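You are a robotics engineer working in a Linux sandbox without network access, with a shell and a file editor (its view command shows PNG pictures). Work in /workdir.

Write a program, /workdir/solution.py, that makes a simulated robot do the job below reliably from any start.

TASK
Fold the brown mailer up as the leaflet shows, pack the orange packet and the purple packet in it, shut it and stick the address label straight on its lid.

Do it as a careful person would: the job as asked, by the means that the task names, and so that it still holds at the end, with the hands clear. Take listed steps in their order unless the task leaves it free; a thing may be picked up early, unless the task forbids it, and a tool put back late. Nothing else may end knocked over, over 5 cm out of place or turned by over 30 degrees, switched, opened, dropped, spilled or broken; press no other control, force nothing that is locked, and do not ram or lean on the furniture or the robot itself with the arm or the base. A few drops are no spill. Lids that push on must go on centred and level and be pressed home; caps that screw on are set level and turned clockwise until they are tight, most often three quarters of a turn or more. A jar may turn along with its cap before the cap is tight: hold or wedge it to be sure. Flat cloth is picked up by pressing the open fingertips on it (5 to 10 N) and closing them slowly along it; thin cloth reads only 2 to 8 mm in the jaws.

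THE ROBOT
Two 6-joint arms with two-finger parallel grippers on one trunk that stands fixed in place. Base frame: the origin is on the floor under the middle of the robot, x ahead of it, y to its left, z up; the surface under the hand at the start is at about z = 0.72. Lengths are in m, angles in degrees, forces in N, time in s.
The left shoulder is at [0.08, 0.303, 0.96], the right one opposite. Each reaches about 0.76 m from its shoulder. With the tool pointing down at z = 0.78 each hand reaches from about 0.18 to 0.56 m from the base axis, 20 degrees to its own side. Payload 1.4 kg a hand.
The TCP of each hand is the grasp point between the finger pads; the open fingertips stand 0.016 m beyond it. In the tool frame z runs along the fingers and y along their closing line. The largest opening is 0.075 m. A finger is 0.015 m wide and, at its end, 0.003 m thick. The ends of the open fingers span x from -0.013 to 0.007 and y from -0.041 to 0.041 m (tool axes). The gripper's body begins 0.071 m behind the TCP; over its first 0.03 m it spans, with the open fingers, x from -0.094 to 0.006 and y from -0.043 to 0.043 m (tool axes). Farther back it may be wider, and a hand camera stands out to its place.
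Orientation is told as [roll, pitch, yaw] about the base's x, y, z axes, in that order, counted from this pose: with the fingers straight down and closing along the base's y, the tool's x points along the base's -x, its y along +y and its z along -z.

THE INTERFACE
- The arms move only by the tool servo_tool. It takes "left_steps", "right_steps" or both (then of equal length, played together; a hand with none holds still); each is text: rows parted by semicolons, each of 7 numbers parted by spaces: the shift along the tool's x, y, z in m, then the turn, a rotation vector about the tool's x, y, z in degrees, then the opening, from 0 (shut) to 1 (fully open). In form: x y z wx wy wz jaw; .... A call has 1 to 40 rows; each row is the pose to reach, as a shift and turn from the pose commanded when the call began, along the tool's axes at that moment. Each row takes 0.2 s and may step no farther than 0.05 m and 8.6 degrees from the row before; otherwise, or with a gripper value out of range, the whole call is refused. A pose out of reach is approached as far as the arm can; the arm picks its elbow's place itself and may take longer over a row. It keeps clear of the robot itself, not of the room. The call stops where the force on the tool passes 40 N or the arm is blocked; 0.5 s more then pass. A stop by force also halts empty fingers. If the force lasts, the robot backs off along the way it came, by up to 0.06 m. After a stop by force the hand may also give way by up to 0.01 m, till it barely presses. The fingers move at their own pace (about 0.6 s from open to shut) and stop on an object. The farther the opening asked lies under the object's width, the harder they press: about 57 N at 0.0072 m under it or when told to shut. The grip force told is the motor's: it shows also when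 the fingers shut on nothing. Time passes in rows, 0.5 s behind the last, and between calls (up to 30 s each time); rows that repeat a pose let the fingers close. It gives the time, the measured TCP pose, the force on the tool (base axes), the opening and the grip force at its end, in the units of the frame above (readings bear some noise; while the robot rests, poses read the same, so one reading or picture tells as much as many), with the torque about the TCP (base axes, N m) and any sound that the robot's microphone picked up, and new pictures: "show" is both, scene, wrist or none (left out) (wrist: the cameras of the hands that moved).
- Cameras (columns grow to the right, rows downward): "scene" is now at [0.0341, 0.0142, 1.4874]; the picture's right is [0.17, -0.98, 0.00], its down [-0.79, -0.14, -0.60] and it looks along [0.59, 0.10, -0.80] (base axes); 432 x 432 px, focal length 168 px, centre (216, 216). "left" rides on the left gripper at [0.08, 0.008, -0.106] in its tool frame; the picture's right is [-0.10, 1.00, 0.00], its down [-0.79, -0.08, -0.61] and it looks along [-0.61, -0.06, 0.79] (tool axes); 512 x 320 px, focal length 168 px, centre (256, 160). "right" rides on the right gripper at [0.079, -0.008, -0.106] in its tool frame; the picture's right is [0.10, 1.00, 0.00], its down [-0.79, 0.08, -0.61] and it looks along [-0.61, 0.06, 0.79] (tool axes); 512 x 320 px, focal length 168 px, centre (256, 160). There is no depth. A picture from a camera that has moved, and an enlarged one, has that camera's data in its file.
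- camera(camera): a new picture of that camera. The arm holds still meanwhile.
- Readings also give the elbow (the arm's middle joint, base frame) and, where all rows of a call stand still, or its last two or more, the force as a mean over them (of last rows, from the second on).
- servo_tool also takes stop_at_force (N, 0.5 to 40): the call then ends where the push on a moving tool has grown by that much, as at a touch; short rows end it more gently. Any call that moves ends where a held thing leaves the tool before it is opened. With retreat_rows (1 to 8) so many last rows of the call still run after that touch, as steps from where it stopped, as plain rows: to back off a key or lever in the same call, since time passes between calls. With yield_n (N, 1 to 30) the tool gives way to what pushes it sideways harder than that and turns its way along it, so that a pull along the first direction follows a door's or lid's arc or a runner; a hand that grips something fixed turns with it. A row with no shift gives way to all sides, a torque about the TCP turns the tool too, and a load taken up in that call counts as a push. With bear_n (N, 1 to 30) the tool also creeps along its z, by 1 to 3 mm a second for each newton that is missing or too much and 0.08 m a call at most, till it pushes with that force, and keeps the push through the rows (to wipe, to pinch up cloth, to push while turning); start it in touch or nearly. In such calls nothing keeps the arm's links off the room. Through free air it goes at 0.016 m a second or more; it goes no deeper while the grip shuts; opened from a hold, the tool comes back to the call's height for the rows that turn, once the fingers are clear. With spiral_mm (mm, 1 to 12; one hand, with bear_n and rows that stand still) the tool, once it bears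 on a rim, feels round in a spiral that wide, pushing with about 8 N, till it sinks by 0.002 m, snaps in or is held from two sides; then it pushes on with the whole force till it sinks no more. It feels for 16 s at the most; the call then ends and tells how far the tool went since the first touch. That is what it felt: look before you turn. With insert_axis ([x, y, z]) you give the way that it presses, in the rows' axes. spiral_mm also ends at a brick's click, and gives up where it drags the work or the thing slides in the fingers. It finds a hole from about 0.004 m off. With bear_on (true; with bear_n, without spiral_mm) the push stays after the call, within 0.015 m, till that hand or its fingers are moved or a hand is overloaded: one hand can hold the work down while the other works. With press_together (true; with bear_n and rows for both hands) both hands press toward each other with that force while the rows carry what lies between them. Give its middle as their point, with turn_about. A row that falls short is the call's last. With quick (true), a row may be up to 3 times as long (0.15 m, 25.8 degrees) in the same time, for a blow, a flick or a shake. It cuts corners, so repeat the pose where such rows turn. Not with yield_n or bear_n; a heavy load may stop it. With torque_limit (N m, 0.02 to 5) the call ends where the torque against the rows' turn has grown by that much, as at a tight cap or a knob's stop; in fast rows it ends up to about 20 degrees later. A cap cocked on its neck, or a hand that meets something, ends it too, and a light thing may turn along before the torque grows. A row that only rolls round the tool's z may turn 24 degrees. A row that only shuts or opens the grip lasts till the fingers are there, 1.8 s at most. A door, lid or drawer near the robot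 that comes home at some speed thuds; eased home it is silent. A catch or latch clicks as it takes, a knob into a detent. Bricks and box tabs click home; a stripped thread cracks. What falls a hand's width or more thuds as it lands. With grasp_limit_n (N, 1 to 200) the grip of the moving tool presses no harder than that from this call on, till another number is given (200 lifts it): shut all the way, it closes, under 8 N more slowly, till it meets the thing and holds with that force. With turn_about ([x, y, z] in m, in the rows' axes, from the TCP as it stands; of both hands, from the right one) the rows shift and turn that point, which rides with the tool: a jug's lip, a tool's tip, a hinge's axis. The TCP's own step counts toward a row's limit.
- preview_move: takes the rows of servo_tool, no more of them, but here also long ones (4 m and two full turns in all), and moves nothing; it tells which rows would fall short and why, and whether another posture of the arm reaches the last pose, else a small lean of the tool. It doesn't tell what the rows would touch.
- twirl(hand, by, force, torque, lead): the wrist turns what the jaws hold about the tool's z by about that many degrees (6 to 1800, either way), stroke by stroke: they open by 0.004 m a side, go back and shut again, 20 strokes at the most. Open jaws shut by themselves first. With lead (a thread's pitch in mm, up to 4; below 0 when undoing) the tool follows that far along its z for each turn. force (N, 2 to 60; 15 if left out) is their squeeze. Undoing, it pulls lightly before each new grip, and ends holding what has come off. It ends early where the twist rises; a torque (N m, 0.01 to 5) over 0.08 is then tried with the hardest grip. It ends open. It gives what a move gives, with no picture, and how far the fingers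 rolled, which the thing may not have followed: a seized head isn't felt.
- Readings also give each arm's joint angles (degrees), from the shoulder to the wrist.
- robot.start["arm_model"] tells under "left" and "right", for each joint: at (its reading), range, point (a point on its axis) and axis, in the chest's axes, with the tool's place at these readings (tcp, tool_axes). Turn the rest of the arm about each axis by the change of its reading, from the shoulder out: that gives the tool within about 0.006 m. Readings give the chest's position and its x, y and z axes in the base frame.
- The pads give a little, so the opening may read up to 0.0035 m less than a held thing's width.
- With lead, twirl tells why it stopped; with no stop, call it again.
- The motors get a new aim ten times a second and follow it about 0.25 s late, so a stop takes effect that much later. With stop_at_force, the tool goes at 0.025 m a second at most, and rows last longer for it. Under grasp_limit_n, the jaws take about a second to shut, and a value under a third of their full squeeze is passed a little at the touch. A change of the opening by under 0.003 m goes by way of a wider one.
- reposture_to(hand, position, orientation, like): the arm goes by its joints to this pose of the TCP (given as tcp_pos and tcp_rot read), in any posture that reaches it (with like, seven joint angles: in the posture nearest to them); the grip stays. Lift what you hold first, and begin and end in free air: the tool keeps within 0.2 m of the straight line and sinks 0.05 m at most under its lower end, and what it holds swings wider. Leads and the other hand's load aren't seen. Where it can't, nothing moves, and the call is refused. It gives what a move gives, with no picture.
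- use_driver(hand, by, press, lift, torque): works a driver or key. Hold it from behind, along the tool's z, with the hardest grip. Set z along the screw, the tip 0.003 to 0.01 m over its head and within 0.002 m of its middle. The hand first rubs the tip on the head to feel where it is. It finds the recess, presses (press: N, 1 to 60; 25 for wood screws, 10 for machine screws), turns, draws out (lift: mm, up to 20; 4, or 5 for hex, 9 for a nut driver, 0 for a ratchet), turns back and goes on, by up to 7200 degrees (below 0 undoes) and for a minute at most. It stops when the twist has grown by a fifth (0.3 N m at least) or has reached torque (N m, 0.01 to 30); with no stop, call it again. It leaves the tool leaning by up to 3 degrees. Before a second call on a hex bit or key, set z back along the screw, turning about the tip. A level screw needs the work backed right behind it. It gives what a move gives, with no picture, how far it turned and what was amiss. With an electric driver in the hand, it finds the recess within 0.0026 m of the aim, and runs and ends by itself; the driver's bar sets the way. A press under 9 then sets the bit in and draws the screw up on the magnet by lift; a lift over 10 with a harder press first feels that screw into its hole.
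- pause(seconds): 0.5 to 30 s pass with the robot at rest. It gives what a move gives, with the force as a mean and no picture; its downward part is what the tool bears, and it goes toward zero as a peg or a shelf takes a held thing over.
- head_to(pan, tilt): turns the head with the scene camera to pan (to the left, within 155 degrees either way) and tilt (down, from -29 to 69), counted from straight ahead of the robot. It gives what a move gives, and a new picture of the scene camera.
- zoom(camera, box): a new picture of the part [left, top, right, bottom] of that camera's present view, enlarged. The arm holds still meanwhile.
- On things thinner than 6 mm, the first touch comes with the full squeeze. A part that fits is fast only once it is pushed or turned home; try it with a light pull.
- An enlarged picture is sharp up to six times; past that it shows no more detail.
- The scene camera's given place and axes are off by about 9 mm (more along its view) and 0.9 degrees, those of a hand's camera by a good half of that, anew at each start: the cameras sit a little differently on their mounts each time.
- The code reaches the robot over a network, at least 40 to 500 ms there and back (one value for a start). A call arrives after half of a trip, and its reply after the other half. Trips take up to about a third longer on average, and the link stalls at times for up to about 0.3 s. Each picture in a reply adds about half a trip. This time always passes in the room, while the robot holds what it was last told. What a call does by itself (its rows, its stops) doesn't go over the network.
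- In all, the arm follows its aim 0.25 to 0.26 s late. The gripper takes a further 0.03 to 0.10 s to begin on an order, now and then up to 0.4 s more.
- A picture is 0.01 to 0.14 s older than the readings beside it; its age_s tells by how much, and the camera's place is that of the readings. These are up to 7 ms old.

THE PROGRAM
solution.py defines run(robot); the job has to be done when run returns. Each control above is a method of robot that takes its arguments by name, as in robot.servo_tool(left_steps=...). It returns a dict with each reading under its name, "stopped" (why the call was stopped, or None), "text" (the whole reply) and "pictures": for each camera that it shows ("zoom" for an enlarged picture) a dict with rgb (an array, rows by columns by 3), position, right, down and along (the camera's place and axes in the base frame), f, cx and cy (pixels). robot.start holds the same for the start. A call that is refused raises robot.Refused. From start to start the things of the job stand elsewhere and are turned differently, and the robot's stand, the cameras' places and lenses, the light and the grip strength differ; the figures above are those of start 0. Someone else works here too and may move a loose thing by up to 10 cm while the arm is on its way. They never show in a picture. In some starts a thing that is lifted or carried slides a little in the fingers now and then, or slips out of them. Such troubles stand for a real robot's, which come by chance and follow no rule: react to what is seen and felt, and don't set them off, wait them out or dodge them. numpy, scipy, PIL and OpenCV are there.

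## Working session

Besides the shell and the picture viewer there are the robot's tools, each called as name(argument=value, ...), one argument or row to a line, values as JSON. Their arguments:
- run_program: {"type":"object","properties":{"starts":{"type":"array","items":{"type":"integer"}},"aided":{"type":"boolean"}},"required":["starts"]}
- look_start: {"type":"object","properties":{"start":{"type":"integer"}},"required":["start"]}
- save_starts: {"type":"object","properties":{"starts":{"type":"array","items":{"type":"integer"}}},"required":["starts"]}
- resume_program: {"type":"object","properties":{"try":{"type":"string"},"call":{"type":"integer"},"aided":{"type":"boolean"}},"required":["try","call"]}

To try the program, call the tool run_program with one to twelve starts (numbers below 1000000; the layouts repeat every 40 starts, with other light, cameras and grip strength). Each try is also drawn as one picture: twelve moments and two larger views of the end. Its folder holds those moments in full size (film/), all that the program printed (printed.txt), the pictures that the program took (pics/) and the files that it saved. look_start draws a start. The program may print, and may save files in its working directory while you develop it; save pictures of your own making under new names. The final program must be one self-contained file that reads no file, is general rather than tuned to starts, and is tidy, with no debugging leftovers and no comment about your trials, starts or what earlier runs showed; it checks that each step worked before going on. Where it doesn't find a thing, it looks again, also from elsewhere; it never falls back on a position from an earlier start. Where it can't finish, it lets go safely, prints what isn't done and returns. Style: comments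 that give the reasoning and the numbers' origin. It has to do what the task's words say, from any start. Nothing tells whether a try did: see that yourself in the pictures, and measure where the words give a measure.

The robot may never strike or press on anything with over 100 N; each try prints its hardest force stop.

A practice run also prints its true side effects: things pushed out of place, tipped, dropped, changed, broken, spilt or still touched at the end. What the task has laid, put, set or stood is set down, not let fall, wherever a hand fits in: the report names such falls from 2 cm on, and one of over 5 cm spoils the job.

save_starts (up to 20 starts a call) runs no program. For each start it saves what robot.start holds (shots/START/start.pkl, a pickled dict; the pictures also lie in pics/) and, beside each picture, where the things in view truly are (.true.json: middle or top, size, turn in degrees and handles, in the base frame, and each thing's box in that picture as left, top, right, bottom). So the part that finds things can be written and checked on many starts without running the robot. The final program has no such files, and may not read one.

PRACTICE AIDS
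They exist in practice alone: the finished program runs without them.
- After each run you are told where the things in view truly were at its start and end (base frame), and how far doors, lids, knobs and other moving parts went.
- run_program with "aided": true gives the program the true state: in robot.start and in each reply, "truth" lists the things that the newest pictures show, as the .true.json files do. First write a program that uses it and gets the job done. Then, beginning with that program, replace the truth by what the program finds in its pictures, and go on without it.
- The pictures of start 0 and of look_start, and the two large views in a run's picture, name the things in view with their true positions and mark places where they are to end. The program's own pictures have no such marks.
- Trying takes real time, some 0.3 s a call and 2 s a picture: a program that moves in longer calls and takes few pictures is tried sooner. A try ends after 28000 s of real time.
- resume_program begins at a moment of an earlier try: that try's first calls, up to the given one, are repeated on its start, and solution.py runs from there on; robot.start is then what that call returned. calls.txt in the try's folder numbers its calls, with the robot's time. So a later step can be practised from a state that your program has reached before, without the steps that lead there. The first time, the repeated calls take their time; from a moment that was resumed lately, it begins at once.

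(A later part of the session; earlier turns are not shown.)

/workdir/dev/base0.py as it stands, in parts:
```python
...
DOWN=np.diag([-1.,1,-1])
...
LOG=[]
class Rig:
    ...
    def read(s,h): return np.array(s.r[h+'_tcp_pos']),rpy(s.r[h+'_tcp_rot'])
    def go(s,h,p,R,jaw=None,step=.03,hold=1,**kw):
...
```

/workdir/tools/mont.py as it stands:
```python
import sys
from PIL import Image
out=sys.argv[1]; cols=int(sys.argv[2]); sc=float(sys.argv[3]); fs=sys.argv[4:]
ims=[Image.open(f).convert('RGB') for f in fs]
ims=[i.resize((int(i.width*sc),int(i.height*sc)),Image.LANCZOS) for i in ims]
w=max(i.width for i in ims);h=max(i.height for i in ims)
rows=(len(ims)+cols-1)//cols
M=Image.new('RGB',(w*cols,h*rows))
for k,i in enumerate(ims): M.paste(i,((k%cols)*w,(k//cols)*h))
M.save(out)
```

View /tmp/m.png

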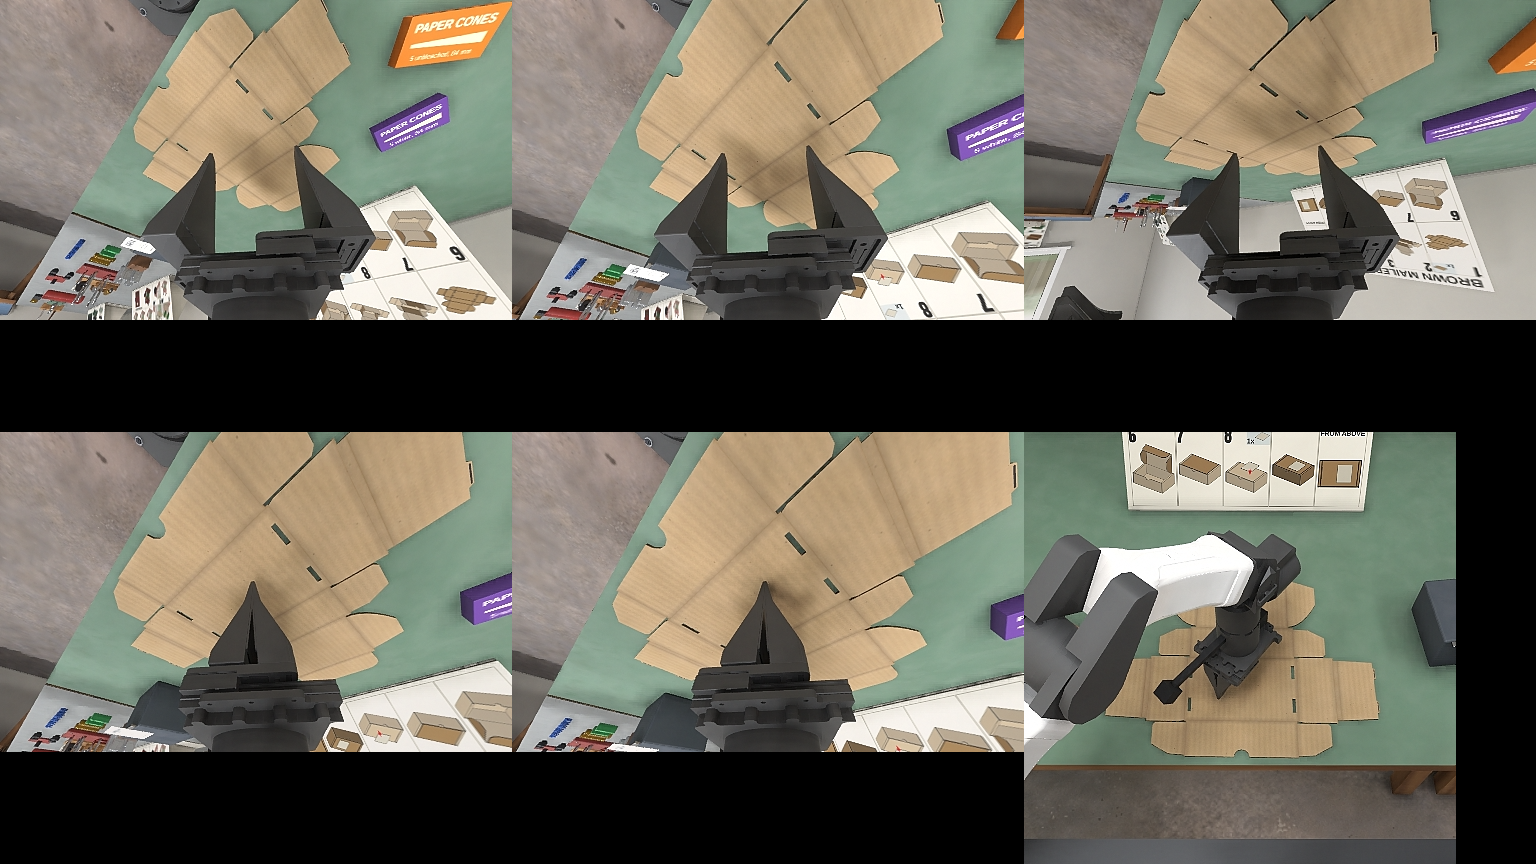

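```bash
cd /workdir; cat > dev/fit0.py <<'E'
import numpy as np,cv2,pickle
from scipy.spatial.transform import Rotation as Rot
from scipy.ndimage import map_coordinates,gaussian_filter
from scipy.optimize import least_squares
np.set_printoptions(precision=2,suppress=True,linewidth=170)
half=[(10,-107),(80,-107),None,(80,-105.5),(102,-104),(127.5,-90),(127.5,-59),None,(128,-54),(138.2,-54),None,(138.2,-50),(197.7,-47),(197.7,-38),None,(197.7,-17),(197.7,17),None,(197.7,38),(197.7,47),(138.2,50),None,(138.2,54),(128,54),None,(127.5,59),(127.5,90),(102,104),(80,105.5),None,(117.7,153),(117.7,186),(72,202.5),None,(67.5,211),(67.5,235),None,(45,258),(0,258),None,(74.3,-38),(74.3,-17),None,(78.7,-17),(78.7,-38),None,(74.3,17),(74.3,38),None,(78.7,38),(78.7,17)]
P=[];N=[];ID=[]
for k,(a,b) in enumerate(zip(half,half[1:])):
    if a is None or b is None: continue
    a=np.array(a);b=np.array(b);L=np.linalg.norm(b-a);t=(b-a)/L
    for s in np.linspace(2,L-2,max(2,int(L/2.5))):
        for m in(1,-1):
            P.append(np.r_[(a+t*s)*[m,1],0]/1000);N.append([t[1]*m,-t[0],0]);ID.append((k,s/L))
P=np.array(P);N=np.array(N);ID=np.array(ID)
def cam(pic): return np.array(pic['position']),np.c_[pic['right'],pic['down'],pic['along']]
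def proj(X,c,R,pic,k=(0,0)):
    Y=(X-c)@R;u=Y[:,:2]/Y[:,2:];u=u*(1+k[0]+k[1]*(u**2).sum(1,keepdims=True))
    return u*pic['f']+[pic['cx']-.5,pic['cy']-.5],Y[:,2]
def fit(pic,c,R,ranges=(25,15,8,4,3,3),free=False):
    im=gaussian_filter(pic['rgb'].astype(float),(.6,.6,0));red=im[...,0];ch=(im[...,0]-im[...,1])/(im[...,0]+im[...,1]+10)
    H,W=red.shape;k=np.zeros(2)
    for rg in ranges:
        X=P.copy();X[:,2]=np.where(((c-X)*N).sum(1)>0,.0015,.0015)
        u,z=proj(X,c,R,pic,k);T=np.cross([0,0,1],N)
        t=proj(X+T*1e-4,c,R,pic,k)[0]-u;t/=np.linalg.norm(t,axis=1)[:,None];n=np.c_[-t[:,1],t[:,0]]
        n*=np.sign(((proj(X+N*1e-4,c,R,pic,k)[0]-u)*n).sum(1))[:,None]
        s=np.arange(-rg-2,rg+2.01,.25);Q=u[:,None]+n[:,None]*s[None,:,None]
        a=map_coordinates(red,[Q[...,1],Q[...,0]],order=1,mode='nearest');b=map_coordinates(ch,[Q[...,1],Q[...,0]],order=1,mode='nearest')
        g=(a[:,5:-11]-a[:,11:-5])*(b[:,:-16]>.03)*(np.minimum(b[:,16:],b[:,12:-4])<.02)
        i=g.argmax(1);ok=(g.max(1)>15)&(z>.02)&(u[:,0]>3)&(u[:,0]<W-4)&(u[:,1]>3)&(u[:,1]<H-4)
        m=u+n*s[8:-8][i][:,None]
        def res(x): return ((proj(X[ok],c+x[:3],Rot.from_rotvec(x[3:6]).as_matrix()@R,pic,k+x[6:] if len(x)>6 else k)[0]-m[ok])*n[ok]).sum(1)
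        o=least_squares(res,np.zeros(8 if free and rg<8 else 6),loss='cauchy',f_scale=rg/6)
        c=c+o.x[:3];R=Rot.from_rotvec(o.x[3:6]).as_matrix()@R
        if len(o.x)>6:k=k+o.x[6:]
    sc=((proj(X+N*1e-3,c,R,pic,k)[0]-proj(X,c,R,pic,k)[0])*n).sum(1)
    return c,R,k,ok,o.fun,sc[ok],(((c-X)*N).sum(1)/c[2])[ok]
if __name__=='__main__':
    L=pickle.load(open('runs/004_start1/log.pkl','rb'));al=[];out=[]
    for h,p,Rc,r in L:
        for nm,pic in r['pictures'].items():
            m=r['truth'][0];Rm=Rot.from_euler('z',m['yaw'],degrees=True).as_matrix();pm=np.r_[m['centre'][:2],.7215]
            c0,R0=cam(pic);R0=Rot.from_matrix(R0).as_matrix()
            k=fit(pic,Rm.T@(c0-pm),Rm.T@R0,free=True)[2]
            c,R,_,ok,f,sc,fa=fit(pic,Rm.T@(c0-pm),Rm.T@R0)
            c=Rm@c+pm;R=Rm@R;dR=R@R0.T
            s=''
            if h!='scene':
                t=np.array(r[h+'_tcp_pos']);s=f"tcp {(c+dR@(t-c0)-t)*1000} q {r[h+'_joint angles']}"
                al.append(np.c_[ID[ok],-f/sc,sc,fa]);out.append((h,r[h+'_joint angles'],c,R,c0,R0))
            print(h,ok.sum(),'%.2f'%np.median(abs(f)),k*100,'dc',(c-c0)*1000,'dR',np.degrees(Rot.from_matrix(dR).as_rotvec()),s)
    al=np.vstack(al);al=al[al[:,3]>.7]
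    for k in np.unique(al[:,0]):
        a=al[al[:,0]==k];print(half[int(k)],half[int(k)+1],len(a),np.round([np.median(a[m,2]) if m.any() else 9 for m in(a[:,1]<.3,a[:,1]>.7,a[:,4]<0,a[:,4]>0)],2))
    pickle.dump(out,open('/tmp/cal.pkl','wb'))
E
python3 dev/fit0.py
```

```text
scene 438 0.01 [ 5.79 -7.18] dc [-9.37 -3.83  8.55] dR [ 0.11 -1.74 -0.21] 
scene 508 0.24 [ 2.18 -6.44] dc [-5.32 -1.23  9.91] dR [-0.06 -1.47 -0.24] 
left 393 0.24 [-0.54 -0.9 ] dc [-9.8  10.99  1.18] dR [-1.64 -0.19  1.65] tcp [-7.81  9.69  3.  ] q [35.1, 52.3, 0.0, 56.0, 71.1, 89.9, -4.6]
left 338 0.01 [-0.37 -0.24] dc [-8.67 12.92  1.85] dR [-1.5   0.14  1.57] tcp [-7.38 11.67  3.2 ] q [39.7, 66.3, 0.0, 43.0, 71.0, 89.8, -0.5]
left 387 0.25 [ 0.27 -0.66] dc [-12.22   4.43   2.53] dR [-1.32 -0.    1.51] tcp [-12.03   4.07   2.7 ] q [36.7, 62.6, 0.0, 50.8, 66.9, 90.0, 36.4]
left 343 0.24 [-0.67 -0.14] dc [-8.57 -2.07  5.16] dR [-1.26  0.14  1.56] tcp [-10.08  -2.65   3.99] q [34.6, 54.9, 0.0, 65.6, 59.7, 89.9, 74.4]
left 340 0.01 [-0.41 -0.28] dc [-7.74 13.13  0.94] dR [-1.52  0.12  1.81] tcp [-6.19 12.13  2.31] q [39.8, 66.1, 0.0, 44.0, 70.1, 90.0, 0.1]
left 356 0.25 [-1.58 -0.14] dc [-0.48 18.87 -2.22] dR [-1.66  0.33  1.94] tcp [ 1.63 15.6   0.13] q [43.6, 60.8, 0.0, 54.2, 65.2, 89.9, -45.9]
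left 279 0.23 [-0.6  -0.13] dc [ 7.83 16.75 -1.52] dR [-1.55  0.74  1.96] tcp [ 8.44 11.98  0.78] q [45.2, 52.9, 0.0, 69.5, 57.8, 90.0, -84.6]
left 343 0.23 [-0.43 -0.23] dc [-8.83 12.61  0.18] dR [-1.45  0.2   1.49] tcp [-7.71 11.39  1.42] q [39.9, 66.0, 0.0, 44.4, 69.9, 90.0, -0.4]
left 392 0.24 [-0.3  -0.42] dc [-9.8  13.15 -3.1 ] dR [-1.67  0.38  0.66] tcp [-9.19 12.67 -1.27] q [35.8, 28.8, 0.0, 114.9, 6.7, 88.1, -3.4]
left 391 0.25 [ 0.04 -0.55] dc [-10.93  10.71  -0.15] dR [-2.07 -0.24  1.51] tcp [-9.93  9.4   1.02] q [45.3, 54.0, 0.0, 70.7, 57.6, 114.7, 5.7]
left 375 0.24 [-0.2  -0.41] dc [-8.12 13.45  1.78] dR [-1.35 -0.35  1.93] tcp [-4.52 12.32  4.09] q [28.2, 57.1, 0.0, 64.5, 63.4, 65.9, -12.8]
left 310 0.24 [ 0.12 -0.79] dc [-9.25 11.09  2.07] dR [-1.59 -0.59  1.94] tcp [-6.57  9.11  3.66] q [36.8, 67.6, 0.0, 43.8, 80.3, 90.3, -3.3]
left 254 0.24 [ 1.16 -2.61] dc [-10.81  10.99   1.93] dR [-1.45 -0.18  1.73] tcp [-8.8  10.03  3.52] q [35.0, 37.7, 0.0, 97.2, 45.5, 90.1, -4.8]
left 337 0.23 [-0.87 -0.74] dc [-5.34 10.1   3.19] dR [-2.17 -0.96  1.51] tcp [-2.09  7.68  6.32] q [30.9, 79.7, 0.0, 16.0, 84.2, 90.1, -8.9]
left 361 0.24 [-0.28 -0.27] dc [-9.36 12.41  0.39] dR [-1.37  0.06  1.55] tcp [-7.93 11.4   1.68] q [40.5, 59.8, 0.0, 56.4, 64.1, 90.0, 0.1]
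left 354 0.24 [-0.18 -0.17] dc [-9.03 12.98  1.53] dR [-1.53  0.04  1.56] tcp [-7.56 11.73  3.  ] q [40.6, 62.6, 0.0, 59.6, 57.5, 90.1, 0.6]
left 320 0.24 [-0.29 -0.12] dc [-7.66 13.65  4.  ] dR [-1.68 -0.18  1.66] tcp [-5.7  12.18  5.82] q [40.8, 65.5, 0.0, 59.6, 55.3, 90.1, 0.7]
scene 381 0.25 [ 3.   -6.28] dc [-7.37 -2.    8.16] dR [-0.01 -1.64 -0.22] 
right 365 0.25 [-0.65 -1.17] dc [ 2.96 -0.02 -9.73] dR [-1.87 -1.06  3.28] tcp [  1.64  -0.28 -10.56] q [35.3, 53.1, 0.0, 54.7, 71.9, 89.9, -4.5]
right 321 0.24 [-1.23  0.22] dc [  2.94  -1.11 -10.43] dR [-1.87 -1.15  3.28] tcp [  1.77  -1.44 -11.21] q [39.8, 66.2, 0.0, 43.2, 70.5, 89.8, -0.5]
right 356 0.24 [ 1.33 -0.14] dc [ -1.15  -2.34 -13.14] dR [-1.99 -0.69  3.48] tcp [ -0.38  -1.22 -12.48] q [36.6, 63.1, 0.0, 50.2, 67.1, 90.0, 36.3]
right 329 0.25 [-0.34 -0.18] dc [ -4.07  -1.82 -14.39] dR [-1.85 -0.29  3.41] tcp [ -0.91  -1.19 -12.62] q [34.6, 55.1, 0.0, 65.4, 59.6, 90.0, 74.2]
right 320 0.23 [-1.07  0.32] dc [  3.46  -1.87 -10.95] dR [-1.97 -1.14  3.18] tcp [  2.4   -2.42 -11.81] q [39.8, 66.3, 0.0, 43.0, 70.4, 90.0, -0.1]
right 240 0.24 [-0.66 -0.17] dc [  4.29   1.68 -10.3 ] dR [-1.7  -1.34  3.15] tcp [  2.55  -2.03 -12.82] q [43.7, 61.0, 0.0, 54.0, 65.3, 90.0, -46.2]
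right 298 0.23 [-0.88 -0.03] dc [ 2.62  3.84 -9.07] dR [-1.17 -1.41  2.88] tcp [  2.57  -1.24 -11.58] q [45.2, 53.2, 0.0, 69.0, 58.1, 90.0, -84.6]
right 324 0.25 [-1.2   0.37] dc [  2.21  -0.3  -11.3 ] dR [-2.03 -1.03  3.51] tcp [  0.62  -0.73 -12.35] q [39.8, 66.0, 0.0, 44.3, 69.8, 89.9, -0.4]
right 337 0.20 [-0.71  0.53] dc [ 5.77  0.68 -8.09] dR [-3.03 -1.58  2.44] tcp [  3.66   1.55 -10.12] q [36.1, 29.0, 0.0, 114.6, 6.8, 88.3, -3.4]
right 329 0.24 [ 0.07 -0.64] dc [ 5.51 -3.7  -8.49] dR [-2.42 -0.4   3.06] tcp [ 4.97 -3.42 -8.88] q [45.3, 53.9, 0.0, 70.6, 57.8, 114.5, 5.4]
right 301 0.24 [-1.87  0.15] dc [  2.52   2.13 -10.03] dR [-1.25 -2.01  3.11] tcp [  0.87   1.6  -11.04] q [28.1, 57.2, 0.0, 64.6, 63.4, 65.7, -12.7]
right 312 0.25 [-0.99  0.01] dc [  1.7   -0.35 -10.3 ] dR [-1.29 -0.99  3.54] tcp [  1.15  -0.75 -10.61] q [36.9, 67.8, 0.0, 43.4, 80.5, 90.4, -3.2]
right 306 0.22 [ 0.19 -0.15] dc [ 3.15 -1.15 -9.88] dR [-1.95 -0.95  3.26] tcp [  1.73  -1.66 -10.88] q [35.2, 37.3, 0.0, 97.3, 45.5, 90.2, -4.9]
right 323 0.24 [-0.95 -0.59] dc [ 2.15  0.46 -9.67] dR [-1.84 -0.9   3.49] tcp [  0.34   0.48 -10.62] q [30.9, 80.1, 0.0, 15.5, 83.9, 90.2, -8.9]
right 345 0.24 [-1.27  0.46] dc [  2.42  -1.03 -11.25] dR [-2.01 -1.08  3.45] tcp [  1.02  -1.48 -12.21] q [40.8, 59.5, 0.0, 57.1, 63.6, 90.1, 0.7]
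right 300 0.24 [-1.24  0.25] dc [  2.7   -1.06 -10.27] dR [-1.99 -1.19  3.46] tcp [  1.39  -1.35 -11.12] q [40.8, 62.2, 0.0, 60.1, 57.0, 90.0, 0.7]
right 292 0.24 [-1.34  0.23] dc [ 2.94 -0.62 -7.2 ] dR [-1.77 -1.37  3.51] tcp [ 1.99 -0.53 -7.65] q [40.7, 65.1, 0.0, 60.3, 54.7, 90.0, 0.8]
scene 283 0.24 [ -2.74 -13.22] dc [-9.67 -6.47  6.91] dR [-0.02 -1.8   0.47] 
(10, -107) (80, -107) 1368 [0.   0.   0.   0.16]
(80, -105.5) (102, -104) 305 [-0.33 -0.3  -0.33 -0.2 ]
(102, -104) (127.5, -90) 343 [-0.   -0.31 -0.02 -0.17]
(127.5, -90) (127.5, -59) 178 [0.23 0.29 0.25 0.25]
(128, -54) (138.2, -54) 144 [-0.21 -0.2  -0.01 -0.21]
(138.2, -50) (197.7, -47) 633 [-0.01 -0.27 -0.02 -0.22]
(197.7, -47) (197.7, -38) 24 [-0.24 -0.05 -0.14  9.  ]
(197.7, -17) (197.7, 17) 150 [-0.  0. -0.  9.]
(197.7, 38) (197.7, 47) 60 [-0.   -0.07 -0.01  9.  ]
(197.7, 47) (138.2, 50) 386 [-0.01 -0.23 -0.01 -0.29]
(138.2, 54) (128, 54) 94 [-0. -0. -0. -0.]
(127.5, 59) (127.5, 90) 341 [0.46 0.41 0.46 0.49]
(127.5, 90) (102, 104) 169 [-0.27  0.28  0.    9.  ]
(102, 104) (80, 105.5) 83 [-0.24 -0.35 -0.32  9.  ]
(117.7, 153) (117.7, 186) 302 [-0.24 -0.27 -0.25 -0.16]
(117.7, 186) (72, 202.5) 61 [0.02 0.   0.01 9.  ]
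(67.5, 211) (67.5, 235) 96 [-0.48 -0.48 -0.49 -0.36]
(45, 258) (0, 258) 12 [-0.35  9.   -0.19  9.  ]
(74.3, -38) (74.3, -17) 322 [-0.1  -0.02 -0.01 -0.19]
(78.7, -17) (78.7, -38) 298 [-0.12 -0.02 -0.02 -0.11]
(74.3, 17) (74.3, 38) 244 [-0.01 -0.01 -0.01 -0.01]
(78.7, 38) (78.7, 17) 247 [-0.02 -0.02 -0.01 -0.15]
```

```bash
cd /workdir; cat > /tmp/a.py <<'E'
import pickle,numpy as np,cv2
from scipy.spatial.transform import Rotation as Rot
np.set_printoptions(precision=4,suppress=True,linewidth=170)
L=pickle.load(open('runs/004_start1/log.pkl','rb'))
for h,p,R,r in L:
    if h=='left' and np.ndim(p) and p[0]==.5: print([l for l in r['text'].split('\n') if not l.startswith(('left_','right_'))], list(r))
out=[]
for h in('left','right'):
    ims=[];C=[];RR=[]
    for s in range(40):
        d=pickle.load(open(f'shots/{s}/start.pkl','rb'));pic=d['pictures'][h]
        R=Rot.from_euler('xyz',d[h+'_tcp_rot'],degrees=True).as_matrix()@np.diag([-1,1,-1])
        C.append(R.T@(pic['position']-d[h+'_tcp_pos']));RR.append(R.T@np.c_[pic['right'],pic['down'],pic['along']])
        ims.append(pic['rgb'][130:190,190:322])
    print(h,np.mean(C,0),np.std(C,0),np.mean(RR,0).T.ravel())
    out.append(np.vstack([np.hstack(ims[i*5:i*5+5]) for i in range(3)]))
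cv2.imwrite('/tmp/m.png',cv2.resize(np.vstack(out)[...,::-1],None,fx=2,fy=2,interpolation=cv2.INTER_CUBIC))
E
python3 /tmp/a.py
cat dev/base0.py | sed 's/^        print(h,.*$//' > solution.py; cat >> solution.py <<'E'
def run(robot):
    g=Rig(robot)
    g.go('right',[.3,-.38,.96],DOWN)
    r=robot.head_to(pan=0,tilt=62);pic=r['pictures']['scene']
    c=pic['position'];a=pic['along']
    p=c+a*.62
    z=np.array([0,-1.,0])
    for x,jaw in((-a,1),(-a,0),(np.cross(z,a),0),(np.cross(z,a),1)):
        x=x-z*(x@z);x/=np.linalg.norm(x)
        R=np.c_[x,np.cross(z,x),z]
        r=g.go('left',p,R,jaw=jaw,hold=3);print(r['left_tcp_pos']-p,r['left_joint angles'])
        for b in([150,176,230,256],[184,196,224,236]):
            r=robot.zoom(camera='scene',box=b);LOG.append(('z',p,R,dict(g.r,**r)))
    r=robot.zoom(camera='left',box=[190,130,330,218])
    pickle.dump(LOG,open('log.pkl','wb'))
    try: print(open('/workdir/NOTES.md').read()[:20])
    except Exception as e: print(e)
E
```

```text
['time_s: 41.3', 'left hand out of reach, approached as far as the arm can: row 6 (row 6: joint 4 at its end (1 is at the shoulder); short by 0.02 m and 0.0 degrees)', "left joints allow a turn about the tool's z of: [0.0, -20.0]", 'chest position: [-0.0001, -0.0002, 0.96]', 'chest axes: [[1.0, 0.0, 0.0], [0.0, 1.0, 0.0], [0.0, 0.0, 1.0]]', 'head pan, tilt: [0.1, 61.9]'] ['stopped', 'text', 'time_s', 'left_tcp_pos', 'left_tcp_rot', 'left_wrist_force', 'left_ft_torque', 'left_grip_width', 'left_grip_force', 'left_joint angles', 'left_elbow', 'left hand out of reach, approached as far as the arm can', 'right_tcp_pos', 'right_tcp_rot', 'right_wrist_force', 'right_ft_torque', 'right_grip_width', 'right_grip_force', 'right_joint angles', 'right_elbow', "left joints allow a turn about the tool's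 z of", 'chest position', 'chest axes', 'head pan, tilt', 'truth', 'pictures']
left [ 0.0795  0.0076 -0.1058] [0.0007 0.0008 0.0002] [-0.0976  0.9952  0.0002 -0.7871 -0.0771 -0.612  -0.609  -0.0599  0.7909]
right [ 0.0793 -0.0078 -0.106 ] [0.0008 0.0002 0.001 ] [ 0.0974  0.9952  0.0001 -0.7871  0.0771 -0.612  -0.6091  0.0596  0.7909]
```

run_program(
  starts=[1],
  aided=true,
)

```text
start 1: the program ran to its end; ended at 17 s after 15 calls; force stops 0; side effects: none; picture: runs/005_start1/film.png
truly, at the start (base frame, m): brown mailer middle [0.414, -0.024, 0.721], turned -91.0 degrees; orange packet middle [0.505, 0.259, 0.728], turned 54.0 degrees; brown mailer inside top [0.418, -0.024, 0.723], turned -91.0 degrees; purple packet middle [0.601, 0.2, 0.728], turned 85.0 degrees; address label middle [0.459, -0.368, 0.795], turned -84.0 degrees; brown mailer right front ear middle [0.333, -0.125, 0.721], turned to -0.0 degrees (shut 90.0, open 0.0); pin cap middle [0.38, 0.535, 0.738], turned -47.0 degrees; brown mailer right wall top middle [0.412, -0.166, 0.721], turned to 0.0 degrees (shut 90.0, open 0.0); brown mailer right outer wall middle [0.412, -0.135, 0.721], turned to -0.0 degrees (shut 90.0, open 0.0); brown mailer right inner wall middle [0.411, -0.196, 0.721], turned to 0.0 degrees (shut 90.0, open 0.0); brown mailer front wall middle [0.334, -0.023, 0.721], turned to 0.0 degrees (shut 90.0, open 0.0); wooden hub middle [0.39, 0.615, 0.746], turned -118.0 degrees; axle cap middle [0.445, 0.534, 0.742], turned 81.0 degrees; brown mailer right back ear middle [0.491, -0.128, 0.721], turned to 0.0 degrees (shut 90.0, open 0.0); bobbin cradle middle [0.465, 0.58, 0.73], turned -90.0 degrees; brown mailer back wall middle [0.494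, -0.025, 0.721], turned to -0.0 degrees (shut 90.0, open 0.0)
truly, at the end (base frame, m): brown mailer middle [0.414, -0.024, 0.721], turned -91.0 degrees; orange packet middle [0.505, 0.259, 0.728], turned 54.0 degrees; brown mailer inside top [0.418, -0.024, 0.723], turned -91.0 degrees; purple packet middle [0.601, 0.2, 0.728], turned 85.0 degrees; address label middle [0.459, -0.368, 0.795], turned -84.0 degrees; brown mailer left front ear middle [0.336, 0.08, 0.721], turned to -0.0 degrees (shut 90.0, open 0.0); brown mailer front wall middle [0.334, -0.023, 0.721], turned to 0.0 degrees (shut 90.0, open 0.0); brown mailer left outer wall middle [0.415, 0.087, 0.721], turned to -0.0 degrees (shut 90.0, open 0.0); brown mailer left wall top middle [0.416, 0.118, 0.721], turned to 0.0 degrees (shut 90.0, open 0.0); brown mailer left inner wall middle [0.416, 0.148, 0.721], turned to 0.0 degrees (shut 90.0, open 0.0); brown mailer right front ear middle [0.333, -0.125, 0.721], turned to -0.0 degrees (shut 90.0, open 0.0); brown mailer left back ear middle [0.494, 0.078, 0.721], turned to 0.0 degrees (shut 90.0, open 0.0); label feeder middle [0.507, -0.363, 0.757], turned -84.0 degrees; brown mailer back wall middle [0.494, -0.025, 0.721], turned to -0.0 degrees (shut 90.0, open 0.0); brown mailer right outer wall middle [0.412, -0.135, 0.721], turned to -0.0 degrees (shut 90.0, open 0.0); brown mailer right inner wall middle [0.411, -0.196, 0.721], turned to 0.0 degrees (shut 90.0, open 0.0)
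truly, parts that move: brown mailer right front ear turns from 90 (shut) to 0 (open) degrees: -0 at the start, -0 to -0 on the way, -0 at the end; brown mailer right wall top turns from 90 (shut) to 0 (open) degrees: 0 at the start, 0 to 0 on the way, 0 at the end; brown mailer right outer wall turns from 90 (shut) to 0 (open) degrees: -0 at the start, -0 to -0 on the way, -0 at the end; brown mailer right inner wall turns from 90 (shut) to 0 (open) degrees: 0 at the start, 0 to 0 on the way, 0 at the end; brown mailer front wall turns from 90 (shut) to 0 (open) degrees: 0 at the start, 0 to 0 on the way, 0 at the end; brown mailer right back ear turns from 90 (shut) to 0 (open) degrees: 0 at the start, 0 to 0 on the way, 0 at the end; brown mailer back wall turns from 90 (shut) to 0 (open) degrees: -0 at the start, -0 to -0 on the way, -0 at the end; brown mailer left front ear turns from 90 (shut) to 0 (open) degrees: -0 at the start, -0 to -0 on the way, -0 at the end
[-0.0047  0.0432  0.0067] [17.3, 27.5, 0.0, 143.9, -49.7, 15.4, 116.6]
[-0.005   0.0439  0.0049] [17.3, 28.2, 0.0, 144.4, -51.6, 15.4, 118.0]
[-0.004   0.0452  0.0045] [16.9, 27.2, 0.0, 143.8, -46.3, 15.1, 117.7]
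[-0.0045  0.0449  0.0056] [17.0, 27.3, 0.0, 144.1, -47.4, 15.1, 118.4]
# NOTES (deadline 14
```

View /tmp/m.png

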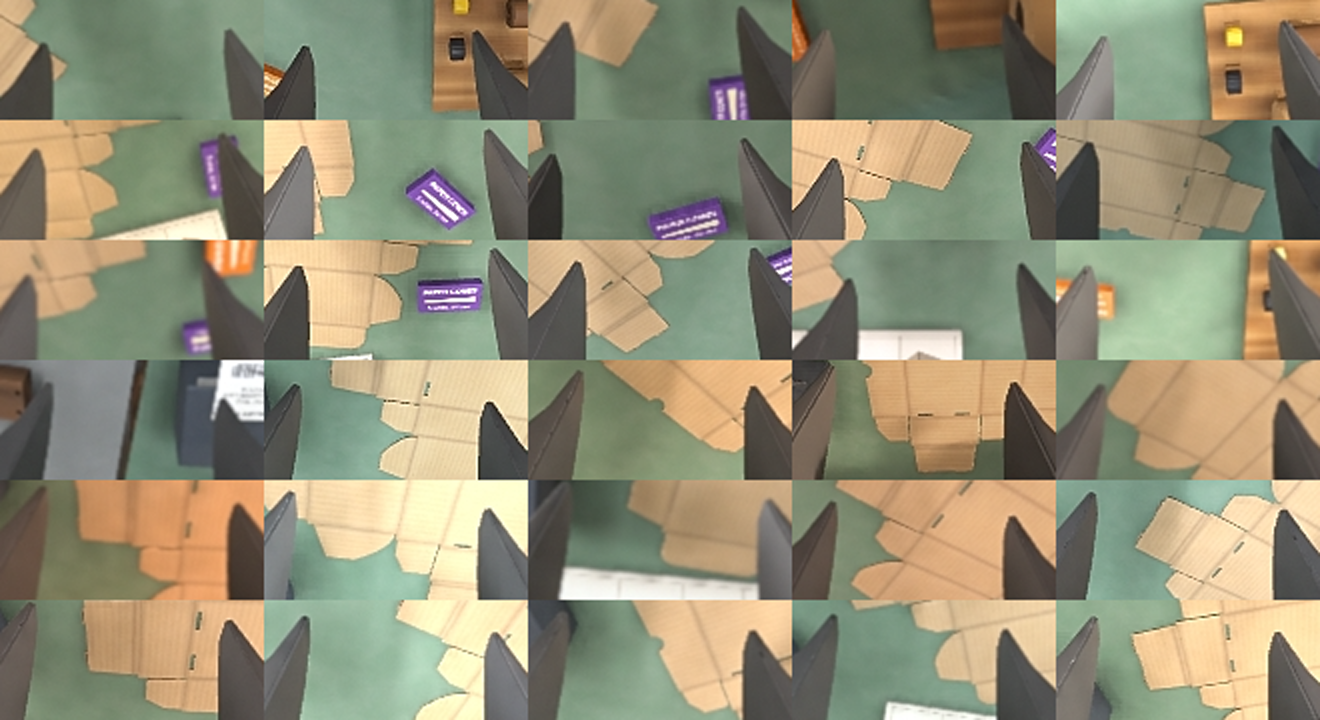

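```bash
cd /workdir; P=runs/005_start1/pics; F=($P/*_zoom.png); python3 tools/mont.py /tmp/m.png 3 1 ${F[0]} ${F[2]} ${F[8]}
```

```text
(no output)
```

View /tmp/m.png

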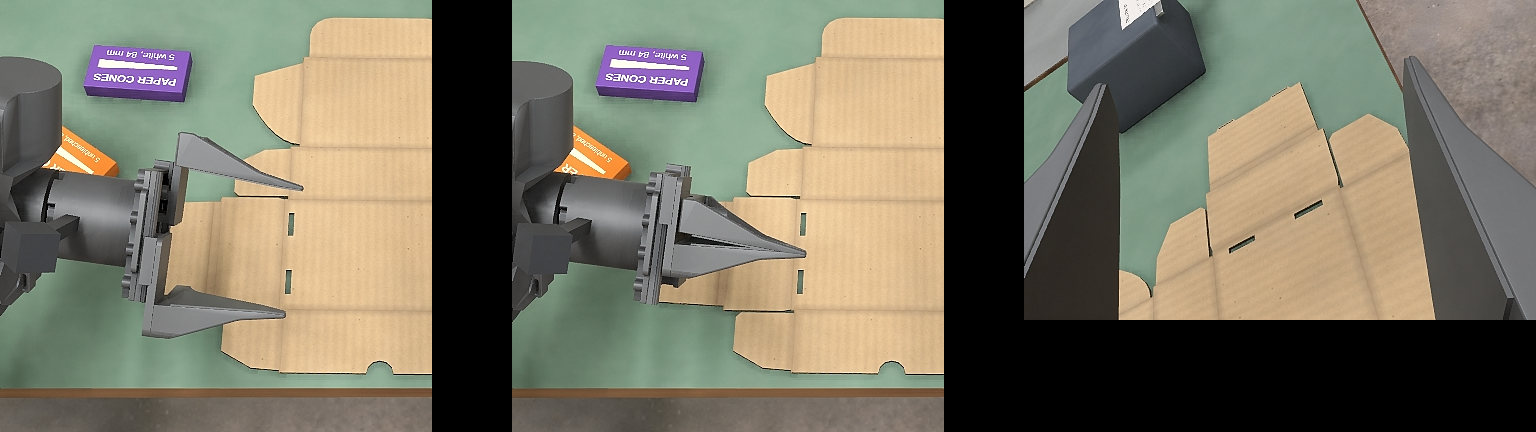

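```bash
cd /workdir; mkdir -p src; cat > src/10_geometry.py <<'E'
import cv2
import numpy as np
from scipy.ndimage import gaussian_filter, map_coordinates
from scipy.optimize import least_squares
from scipy.spatial.transform import Rotation

MM = 0.001
TABLE_Z = 0.72                      # from the task's text
HANDS = ("left", "right")
X, Y, Z = np.eye(3)


class Failed(Exception):
    """A step could not be done, even after looking and trying again."""


# ---------------------------------------------------------------- geometry

def sin(degrees):
    return np.sin(np.radians(degrees))


def cos(degrees):
    return np.cos(np.radians(degrees))


def atan2(y, x):
    return np.degrees(np.arctan2(y, x))


def wrap(degrees, period=360):
    return (degrees + period / 2) % period - period / 2


def unit(v):
    v = np.asarray(v, float)
    return v / np.linalg.norm(v, axis=-1, keepdims=True)


def rx(a):
    c, s = cos(a), sin(a)
    return np.array([[1, 0, 0], [0, c, -s], [0, s, c]])


def ry(a):
    c, s = cos(a), sin(a)
    return np.array([[c, 0, s], [0, 1, 0], [-s, 0, c]])


def rz(a):
    c, s = cos(a), sin(a)
    return np.array([[c, -s, 0], [s, c, 0], [0, 0, 1]])


def turn(vector):
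    """Rotation matrix of a rotation vector in degrees."""
    return cv2.Rodrigues(np.radians(np.asarray(vector, float)))[0]


def turn_vector(matrix):
    return Rotation.from_matrix(matrix).as_rotvec(degrees=True)


class Pose:
    """A frame: its origin p, in mm like all lengths here, and its axes as the columns of R."""

    def __init__(self, p=(0, 0, 0), R=np.eye(3)):
        self.p, self.R = np.array(p, float), np.array(R, float)

    def __matmul__(self, other):
        if isinstance(other, Pose):
            return Pose(self.p + self.R @ other.p, self.R @ other.R)
        return np.asarray(other, float) @ self.R.T + self.p

    def inverse(self):
        return Pose(-self.R.T @ self.p, self.R.T)

    def shifted(self, by):
        return Pose(self.p + by, self.R)

    def toward(self, other, share):
        return Pose(self.p + share * (other.p - self.p),
                    self.R @ turn(share * turn_vector(self.R.T @ other.R)))

    @property
    def yaw(self):
        return atan2(self.R[1, 0], self.R[0, 0])


E
cat > src/20_kinematics.py <<'E'
# -------------------------------------------------------------- kinematics
# Link lengths are those of robot.start["arm_model"]. Hand poses are those of the
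# fingertips, 16 mm beyond the TCP, since all folding is done with the tips.

TCP_TO_TIP = Pose((0, 0, 16))
WRIST_TO_TIP = np.array([44.0, 0, 182.3])
TOOL_AT_ZERO = np.array([[0, 0, 1], [0, 1, 0], [-1, 0, 0.0]])
FINGERS_DOWN = np.diag([-1.0, 1, -1])
UPPER_ARM, FOREARM, FOREARM_RISE = 264.0, np.hypot(245, 60), atan2(60, 245)
JOINT_LOW = np.array([-140, -88, -72, -88, -88, -118])
JOINT_HIGH = np.array([140, 118, 85, 88, 88, 118])
SIDE = {"left": 1, "right": -1}


def arm_base(hand):
    return np.array([60.0, 300 * SIDE[hand], 960])


def forward(hand, q):
    """Tip pose for six joint angles (counted alike for both arms)."""
    pitch = q[1] + q[2] + q[3]
    wrist = (20 * X + ry(q[1]) @ (0, 0, UPPER_ARM) + ry(q[1] + q[2]) @ (245, 0, 60)
             + ry(pitch) @ (74, 0, 0))
    R = rz(q[0]) @ ry(pitch) @ rz(q[4]) @ rx(q[5]) @ TOOL_AT_ZERO
    return Pose(arm_base(hand) + rz(q[0]) @ wrist + R @ WRIST_TO_TIP, R)


def inverse(hand, tip):
    """Joint angles, elbow up, for a tip pose. Beyond reach the elbow comes out past its limit."""
    wrist = tip.p - tip.R @ WRIST_TO_TIP - arm_base(hand)
    pan = atan2(wrist[1], wrist[0])
    M = rz(-pan) @ tip.R @ TOOL_AT_ZERO.T
    pitch = 90 + wrap(atan2(-M[2, 0], M[0, 0]) - 90)
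    sway = np.degrees(np.arcsin(np.clip(M[1, 0], -1, 1)))
    roll = atan2(-M[1, 2], M[1, 1])
    out, _, up = rz(-pan) @ wrist - 20 * X - ry(pitch) @ (74, 0, 0)
    bend = np.degrees(np.arccos(np.clip(
        (out ** 2 + up ** 2 - UPPER_ARM ** 2 - FOREARM ** 2) / (2 * UPPER_ARM * FOREARM), -1, 1)))
    shoulder = atan2(out, up) - atan2(FOREARM * sin(bend), UPPER_ARM + FOREARM * cos(bend))
    elbow = bend - 90 + FOREARM_RISE
    return np.array([pan, shoulder, elbow, pitch - shoulder - elbow, sway, roll])


def joint_room(hand, tip):
    """Degrees that the joint nearest its limit has left; negative when out of reach."""
    q = inverse(hand, tip)
    return min((q - JOINT_LOW).min(), (JOINT_HIGH - q).min())


E
cat > /tmp/a.py <<'E'
exec(open('src/10_geometry.py').read()+open('src/20_kinematics.py').read())
import pickle
np.set_printoptions(precision=2,suppress=True,linewidth=170)
L=[l for l in pickle.load(open('runs/004_start1/log.pkl','rb')) if l[0]!='scene' and l[3]['pictures']]
C=pickle.load(open('/tmp/cal.pkl','rb'))
for h in HANDS:
    D=[]
    for l,c in zip(L,C):
        if l[0]!=h: continue
        r=l[3];a=r[h+'_tcp_rot'];T=Pose(np.array(r[h+'_tcp_pos'])/MM,rz(a[2])@ry(a[1])@rx(a[0])@FINGERS_DOWN)@TCP_TO_TIP
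        D.append((inverse(h,T),T.inverse()@Pose(c[4]/MM,c[5]),Pose(c[2]/MM,c[3])))
    print(inverse(h,T),r[h+'_joint angles'],forward(h,inverse(h,T)).p-T.p)
    D=D[:-1]
    for sag in(0,1):
        def res(x):
            o=[]
            for q,m,c in D:
                l2=sin(q[1])*.264;l3=cos(q[1]+q[2])*.25;l4=cos(q[1]+q[2]+q[3])*.1
                P=forward(h,q+x[:6]+sag*np.r_[0,x[12]*(l2+l3*.6+l4*.4),x[13]*(l3+l4),x[14]*l4,x[15]*sin(q[4])*.1,0])@Pose(m.p+x[6:9],turn(x[9:12])@m.R)
                o+=[P.p-c.p,turn_vector(P.R@c.R.T)*4]
            return np.r_[np.concatenate(o),x[:6]/1.5,x[6:9]/3,x[9:12]/.3,x[12:]/10]
        o=least_squares(res,np.zeros(16));print(h,o.x,np.sqrt((o.fun[:-16].reshape(-1,6)**2).mean(0)))
        x=o.x;m=D[0][1];M=Pose(m.p+x[6:9],turn(x[9:12])@m.R)
        for y in(-39,0,39):
            v=M.inverse()@(0,y,0);print(v[:2]/v[2]*167.7+[256,160],end='')
        print()
E
python3 /tmp/a.py; python3 - <<'E'
import cv2,numpy as np
for f in ['006_left','025_left','047_right','066_right']:
    im=cv2.imread(f'/workdir/runs/004_start1/pics/{f}.png').astype(int);m=((im.max(2)<110)&(im.max(2)-im.min(2)<25)).astype('u1')
    m=cv2.morphologyEx(m,cv2.MORPH_OPEN,np.ones((2,2)));n,lab=cv2.connectedComponents(m);m=lab==lab[290,256]
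    for a,b in((190,235),(240,275),(280,320)):
        v,u=np.nonzero(m[:175,a:b])
        if len(v): print(f,u[v==v.min()].mean()+a,v.min())
E
```

```text
[-40.79  65.42 -30.28  55.27   0.1   -0.69] [40.8, 65.5, 0.0, 59.6, 55.3, 90.1, 0.7] [-0.  0.  0.]
left [ 0.78 -1.07  2.03 -1.57 -1.34 -0.81 12.15  2.11 -2.65 -0.12 -0.41 -0.06  0.    0.    0.    0.  ] [1.13 0.99 1.22 0.78 1.03 0.63]
[213.7  158.06][255.26 154.78][298.02 151.41]
left [ 0.78 -1.22  1.02 -1.55 -1.34 -0.81 11.97  2.1  -2.07 -0.12 -0.42 -0.06  0.06  5.11  5.75 -5.4 ] [1.07 0.89 1.15 0.8  1.02 0.63]
[213.55 158.25][255.25 154.97][298.18 151.59]
[ 40.7   65.08 -29.68  54.7    0.     0.7 ] [40.7, 65.1, 0.0, 60.3, 54.7, 90.0, 0.8] [-0. -0. -0.]
right [ 0.46  0.77 -0.32 -0.19 -1.68 -2.71 -0.19  2.37  6.67  0.46  0.07 -0.16  0.    0.    0.    0.  ] [0.76 0.83 0.8  0.52 0.53 0.86]
[206.52 146.94][253.8  151.12][299.62 155.16]
right [ 0.46  1.   -0.61 -0.12 -1.68 -2.7  -0.18  2.37  7.08  0.46  0.07 -0.16 -0.71  1.08  4.56 -1.03] [0.76 0.82 0.79 0.45 0.4  0.86]
[206.39 147.2 ][253.79 151.38][299.71 155.43]
006_left 211.5 155
006_left 297.0 148
025_left 253.5 151
047_right 206.0 144
047_right 303.5 153
066_right 255.5 148
```

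```bash
cd /workdir; cat > /tmp/a.py <<'E'
exec(open('src/10_geometry.py').read()+open('src/20_kinematics.py').read())
import json,glob
np.set_printoptions(precision=1,suppress=True,linewidth=170)
f=sorted(glob.glob('runs/005_start1/pics/*zoom.json'))[-1];j=json.load(open(f));print(j)
im=cv2.imread(f[:-4]+'png');cv2.imwrite('/tmp/m.png',cv2.resize(np.hstack([im[50:250,:130],im[30:230,360:]]),None,fx=4,fy=4,interpolation=cv2.INTER_CUBIC))
E
python3 /tmp/a.py
```

```text
{'position': [0.2743, 0.1422, 1.0146], 'right': [-0.8191, 0.145, -0.5551], 'down': [0.4961, 0.665, -0.5583], 'along': [0.2882, -0.7326, -0.6166], 'f': 609.8, 'cx': 241.5, 'cy': 109.1, 'age_s': 0.079}
```

View /tmp/m.png

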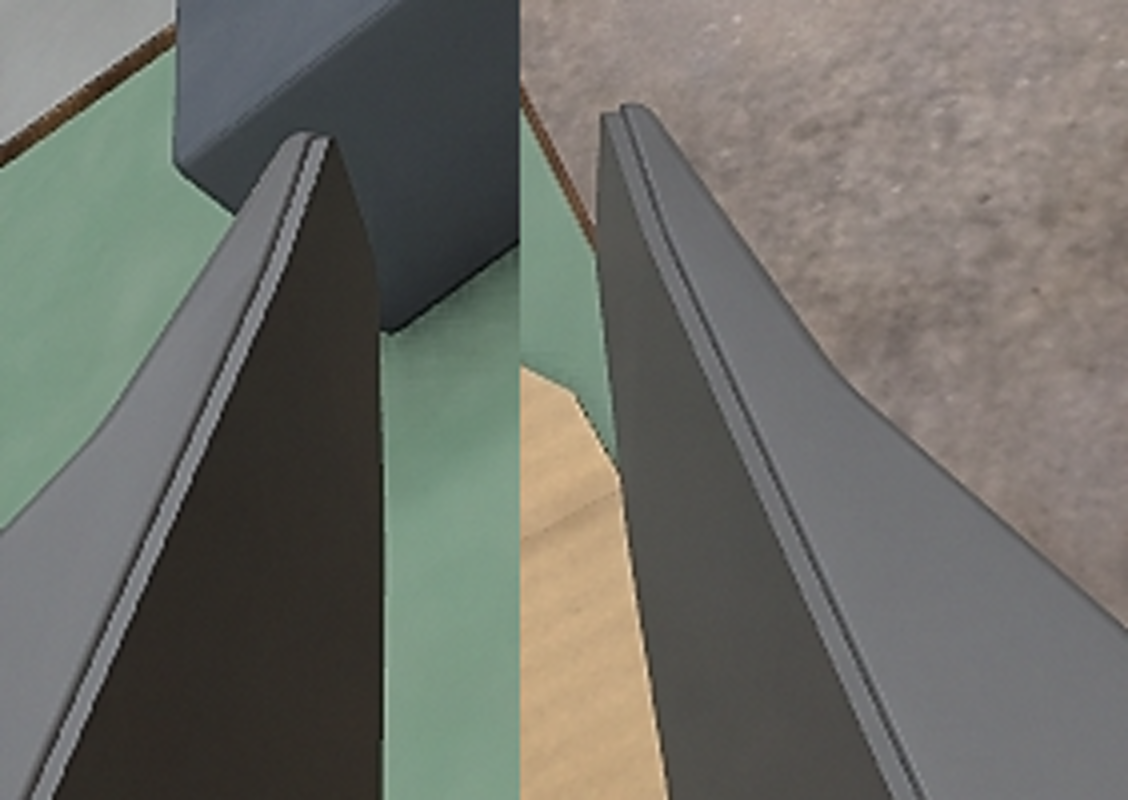

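```bash
cd /workdir; cat > /tmp/a.py <<'E'
exec(open('src/10_geometry.py').read()+open('src/20_kinematics.py').read())
np.set_printoptions(precision=1,suppress=True,linewidth=170)
R=np.array([[-0.0976,0.9952,0.0002],[-0.7871,-0.0771,-0.612],[-0.609,-0.0599,0.7909]]).T
R=turn([-.1,-.3,0])@R
ray=lambda u:R@np.array([(u[0]-241.5)/609.8,(u[1]-109.1)/609.8,1])
a,b=ray((82.75,85)),ray((380.25,58.5))
s=np.linalg.lstsq(np.c_[b,-a],[0,75,0],rcond=None);print(s[:2]);c=np.array([0,37.5,0])-b*s[0][0];print(c)
m=np.array([1,-1,1])
def tri(l,r):
    a,b=ray(l)*m,ray(r);s=np.linalg.lstsq(np.c_[b,-a],c*m-c,rcond=None);return c+b*s[0][0],s[1]
def best(l0,l1,r):
    return min((tri(np.array(l0)+t*(np.array(l1)-l0),r) for t in np.linspace(0,1.7,400)),key=lambda o:o[1][0])
print('outer tip',tri((72.75,83.5),(392,56.5)))
print('kink',best((72.75,83.5),(23.75,158),(441.25,125.75)))
print('outer',best((23.75,158),(0,183),(470,150.8)))
print('backc',tri((94.25,117),(378.75,91.25)))
print('back',best((94.25,117),(96.25,250),(396.75,230)))
print('front',best((82.75,85),(13.75,250),(453.25,230)))
E
python3 /tmp/a.py
```

```text
(array([150.5, 155. ]), array([0.3]))
[  85.9   11.2 -126.2]
outer tip (array([-1.2, 40.9,  2.2]), array([0.]))
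kink (array([ -1.8,  46.1, -24.9]), array([0.]))
outer (array([ -2.8,  50.2, -32.3]), array([0.]))
backc (array([-12. ,  38.1,   2.5]), array([0.7]))
back (array([-38.5,  39.4, -22. ]), array([0.]))
front (array([ -2.5,  41.2, -53. ]), array([0.]))
```

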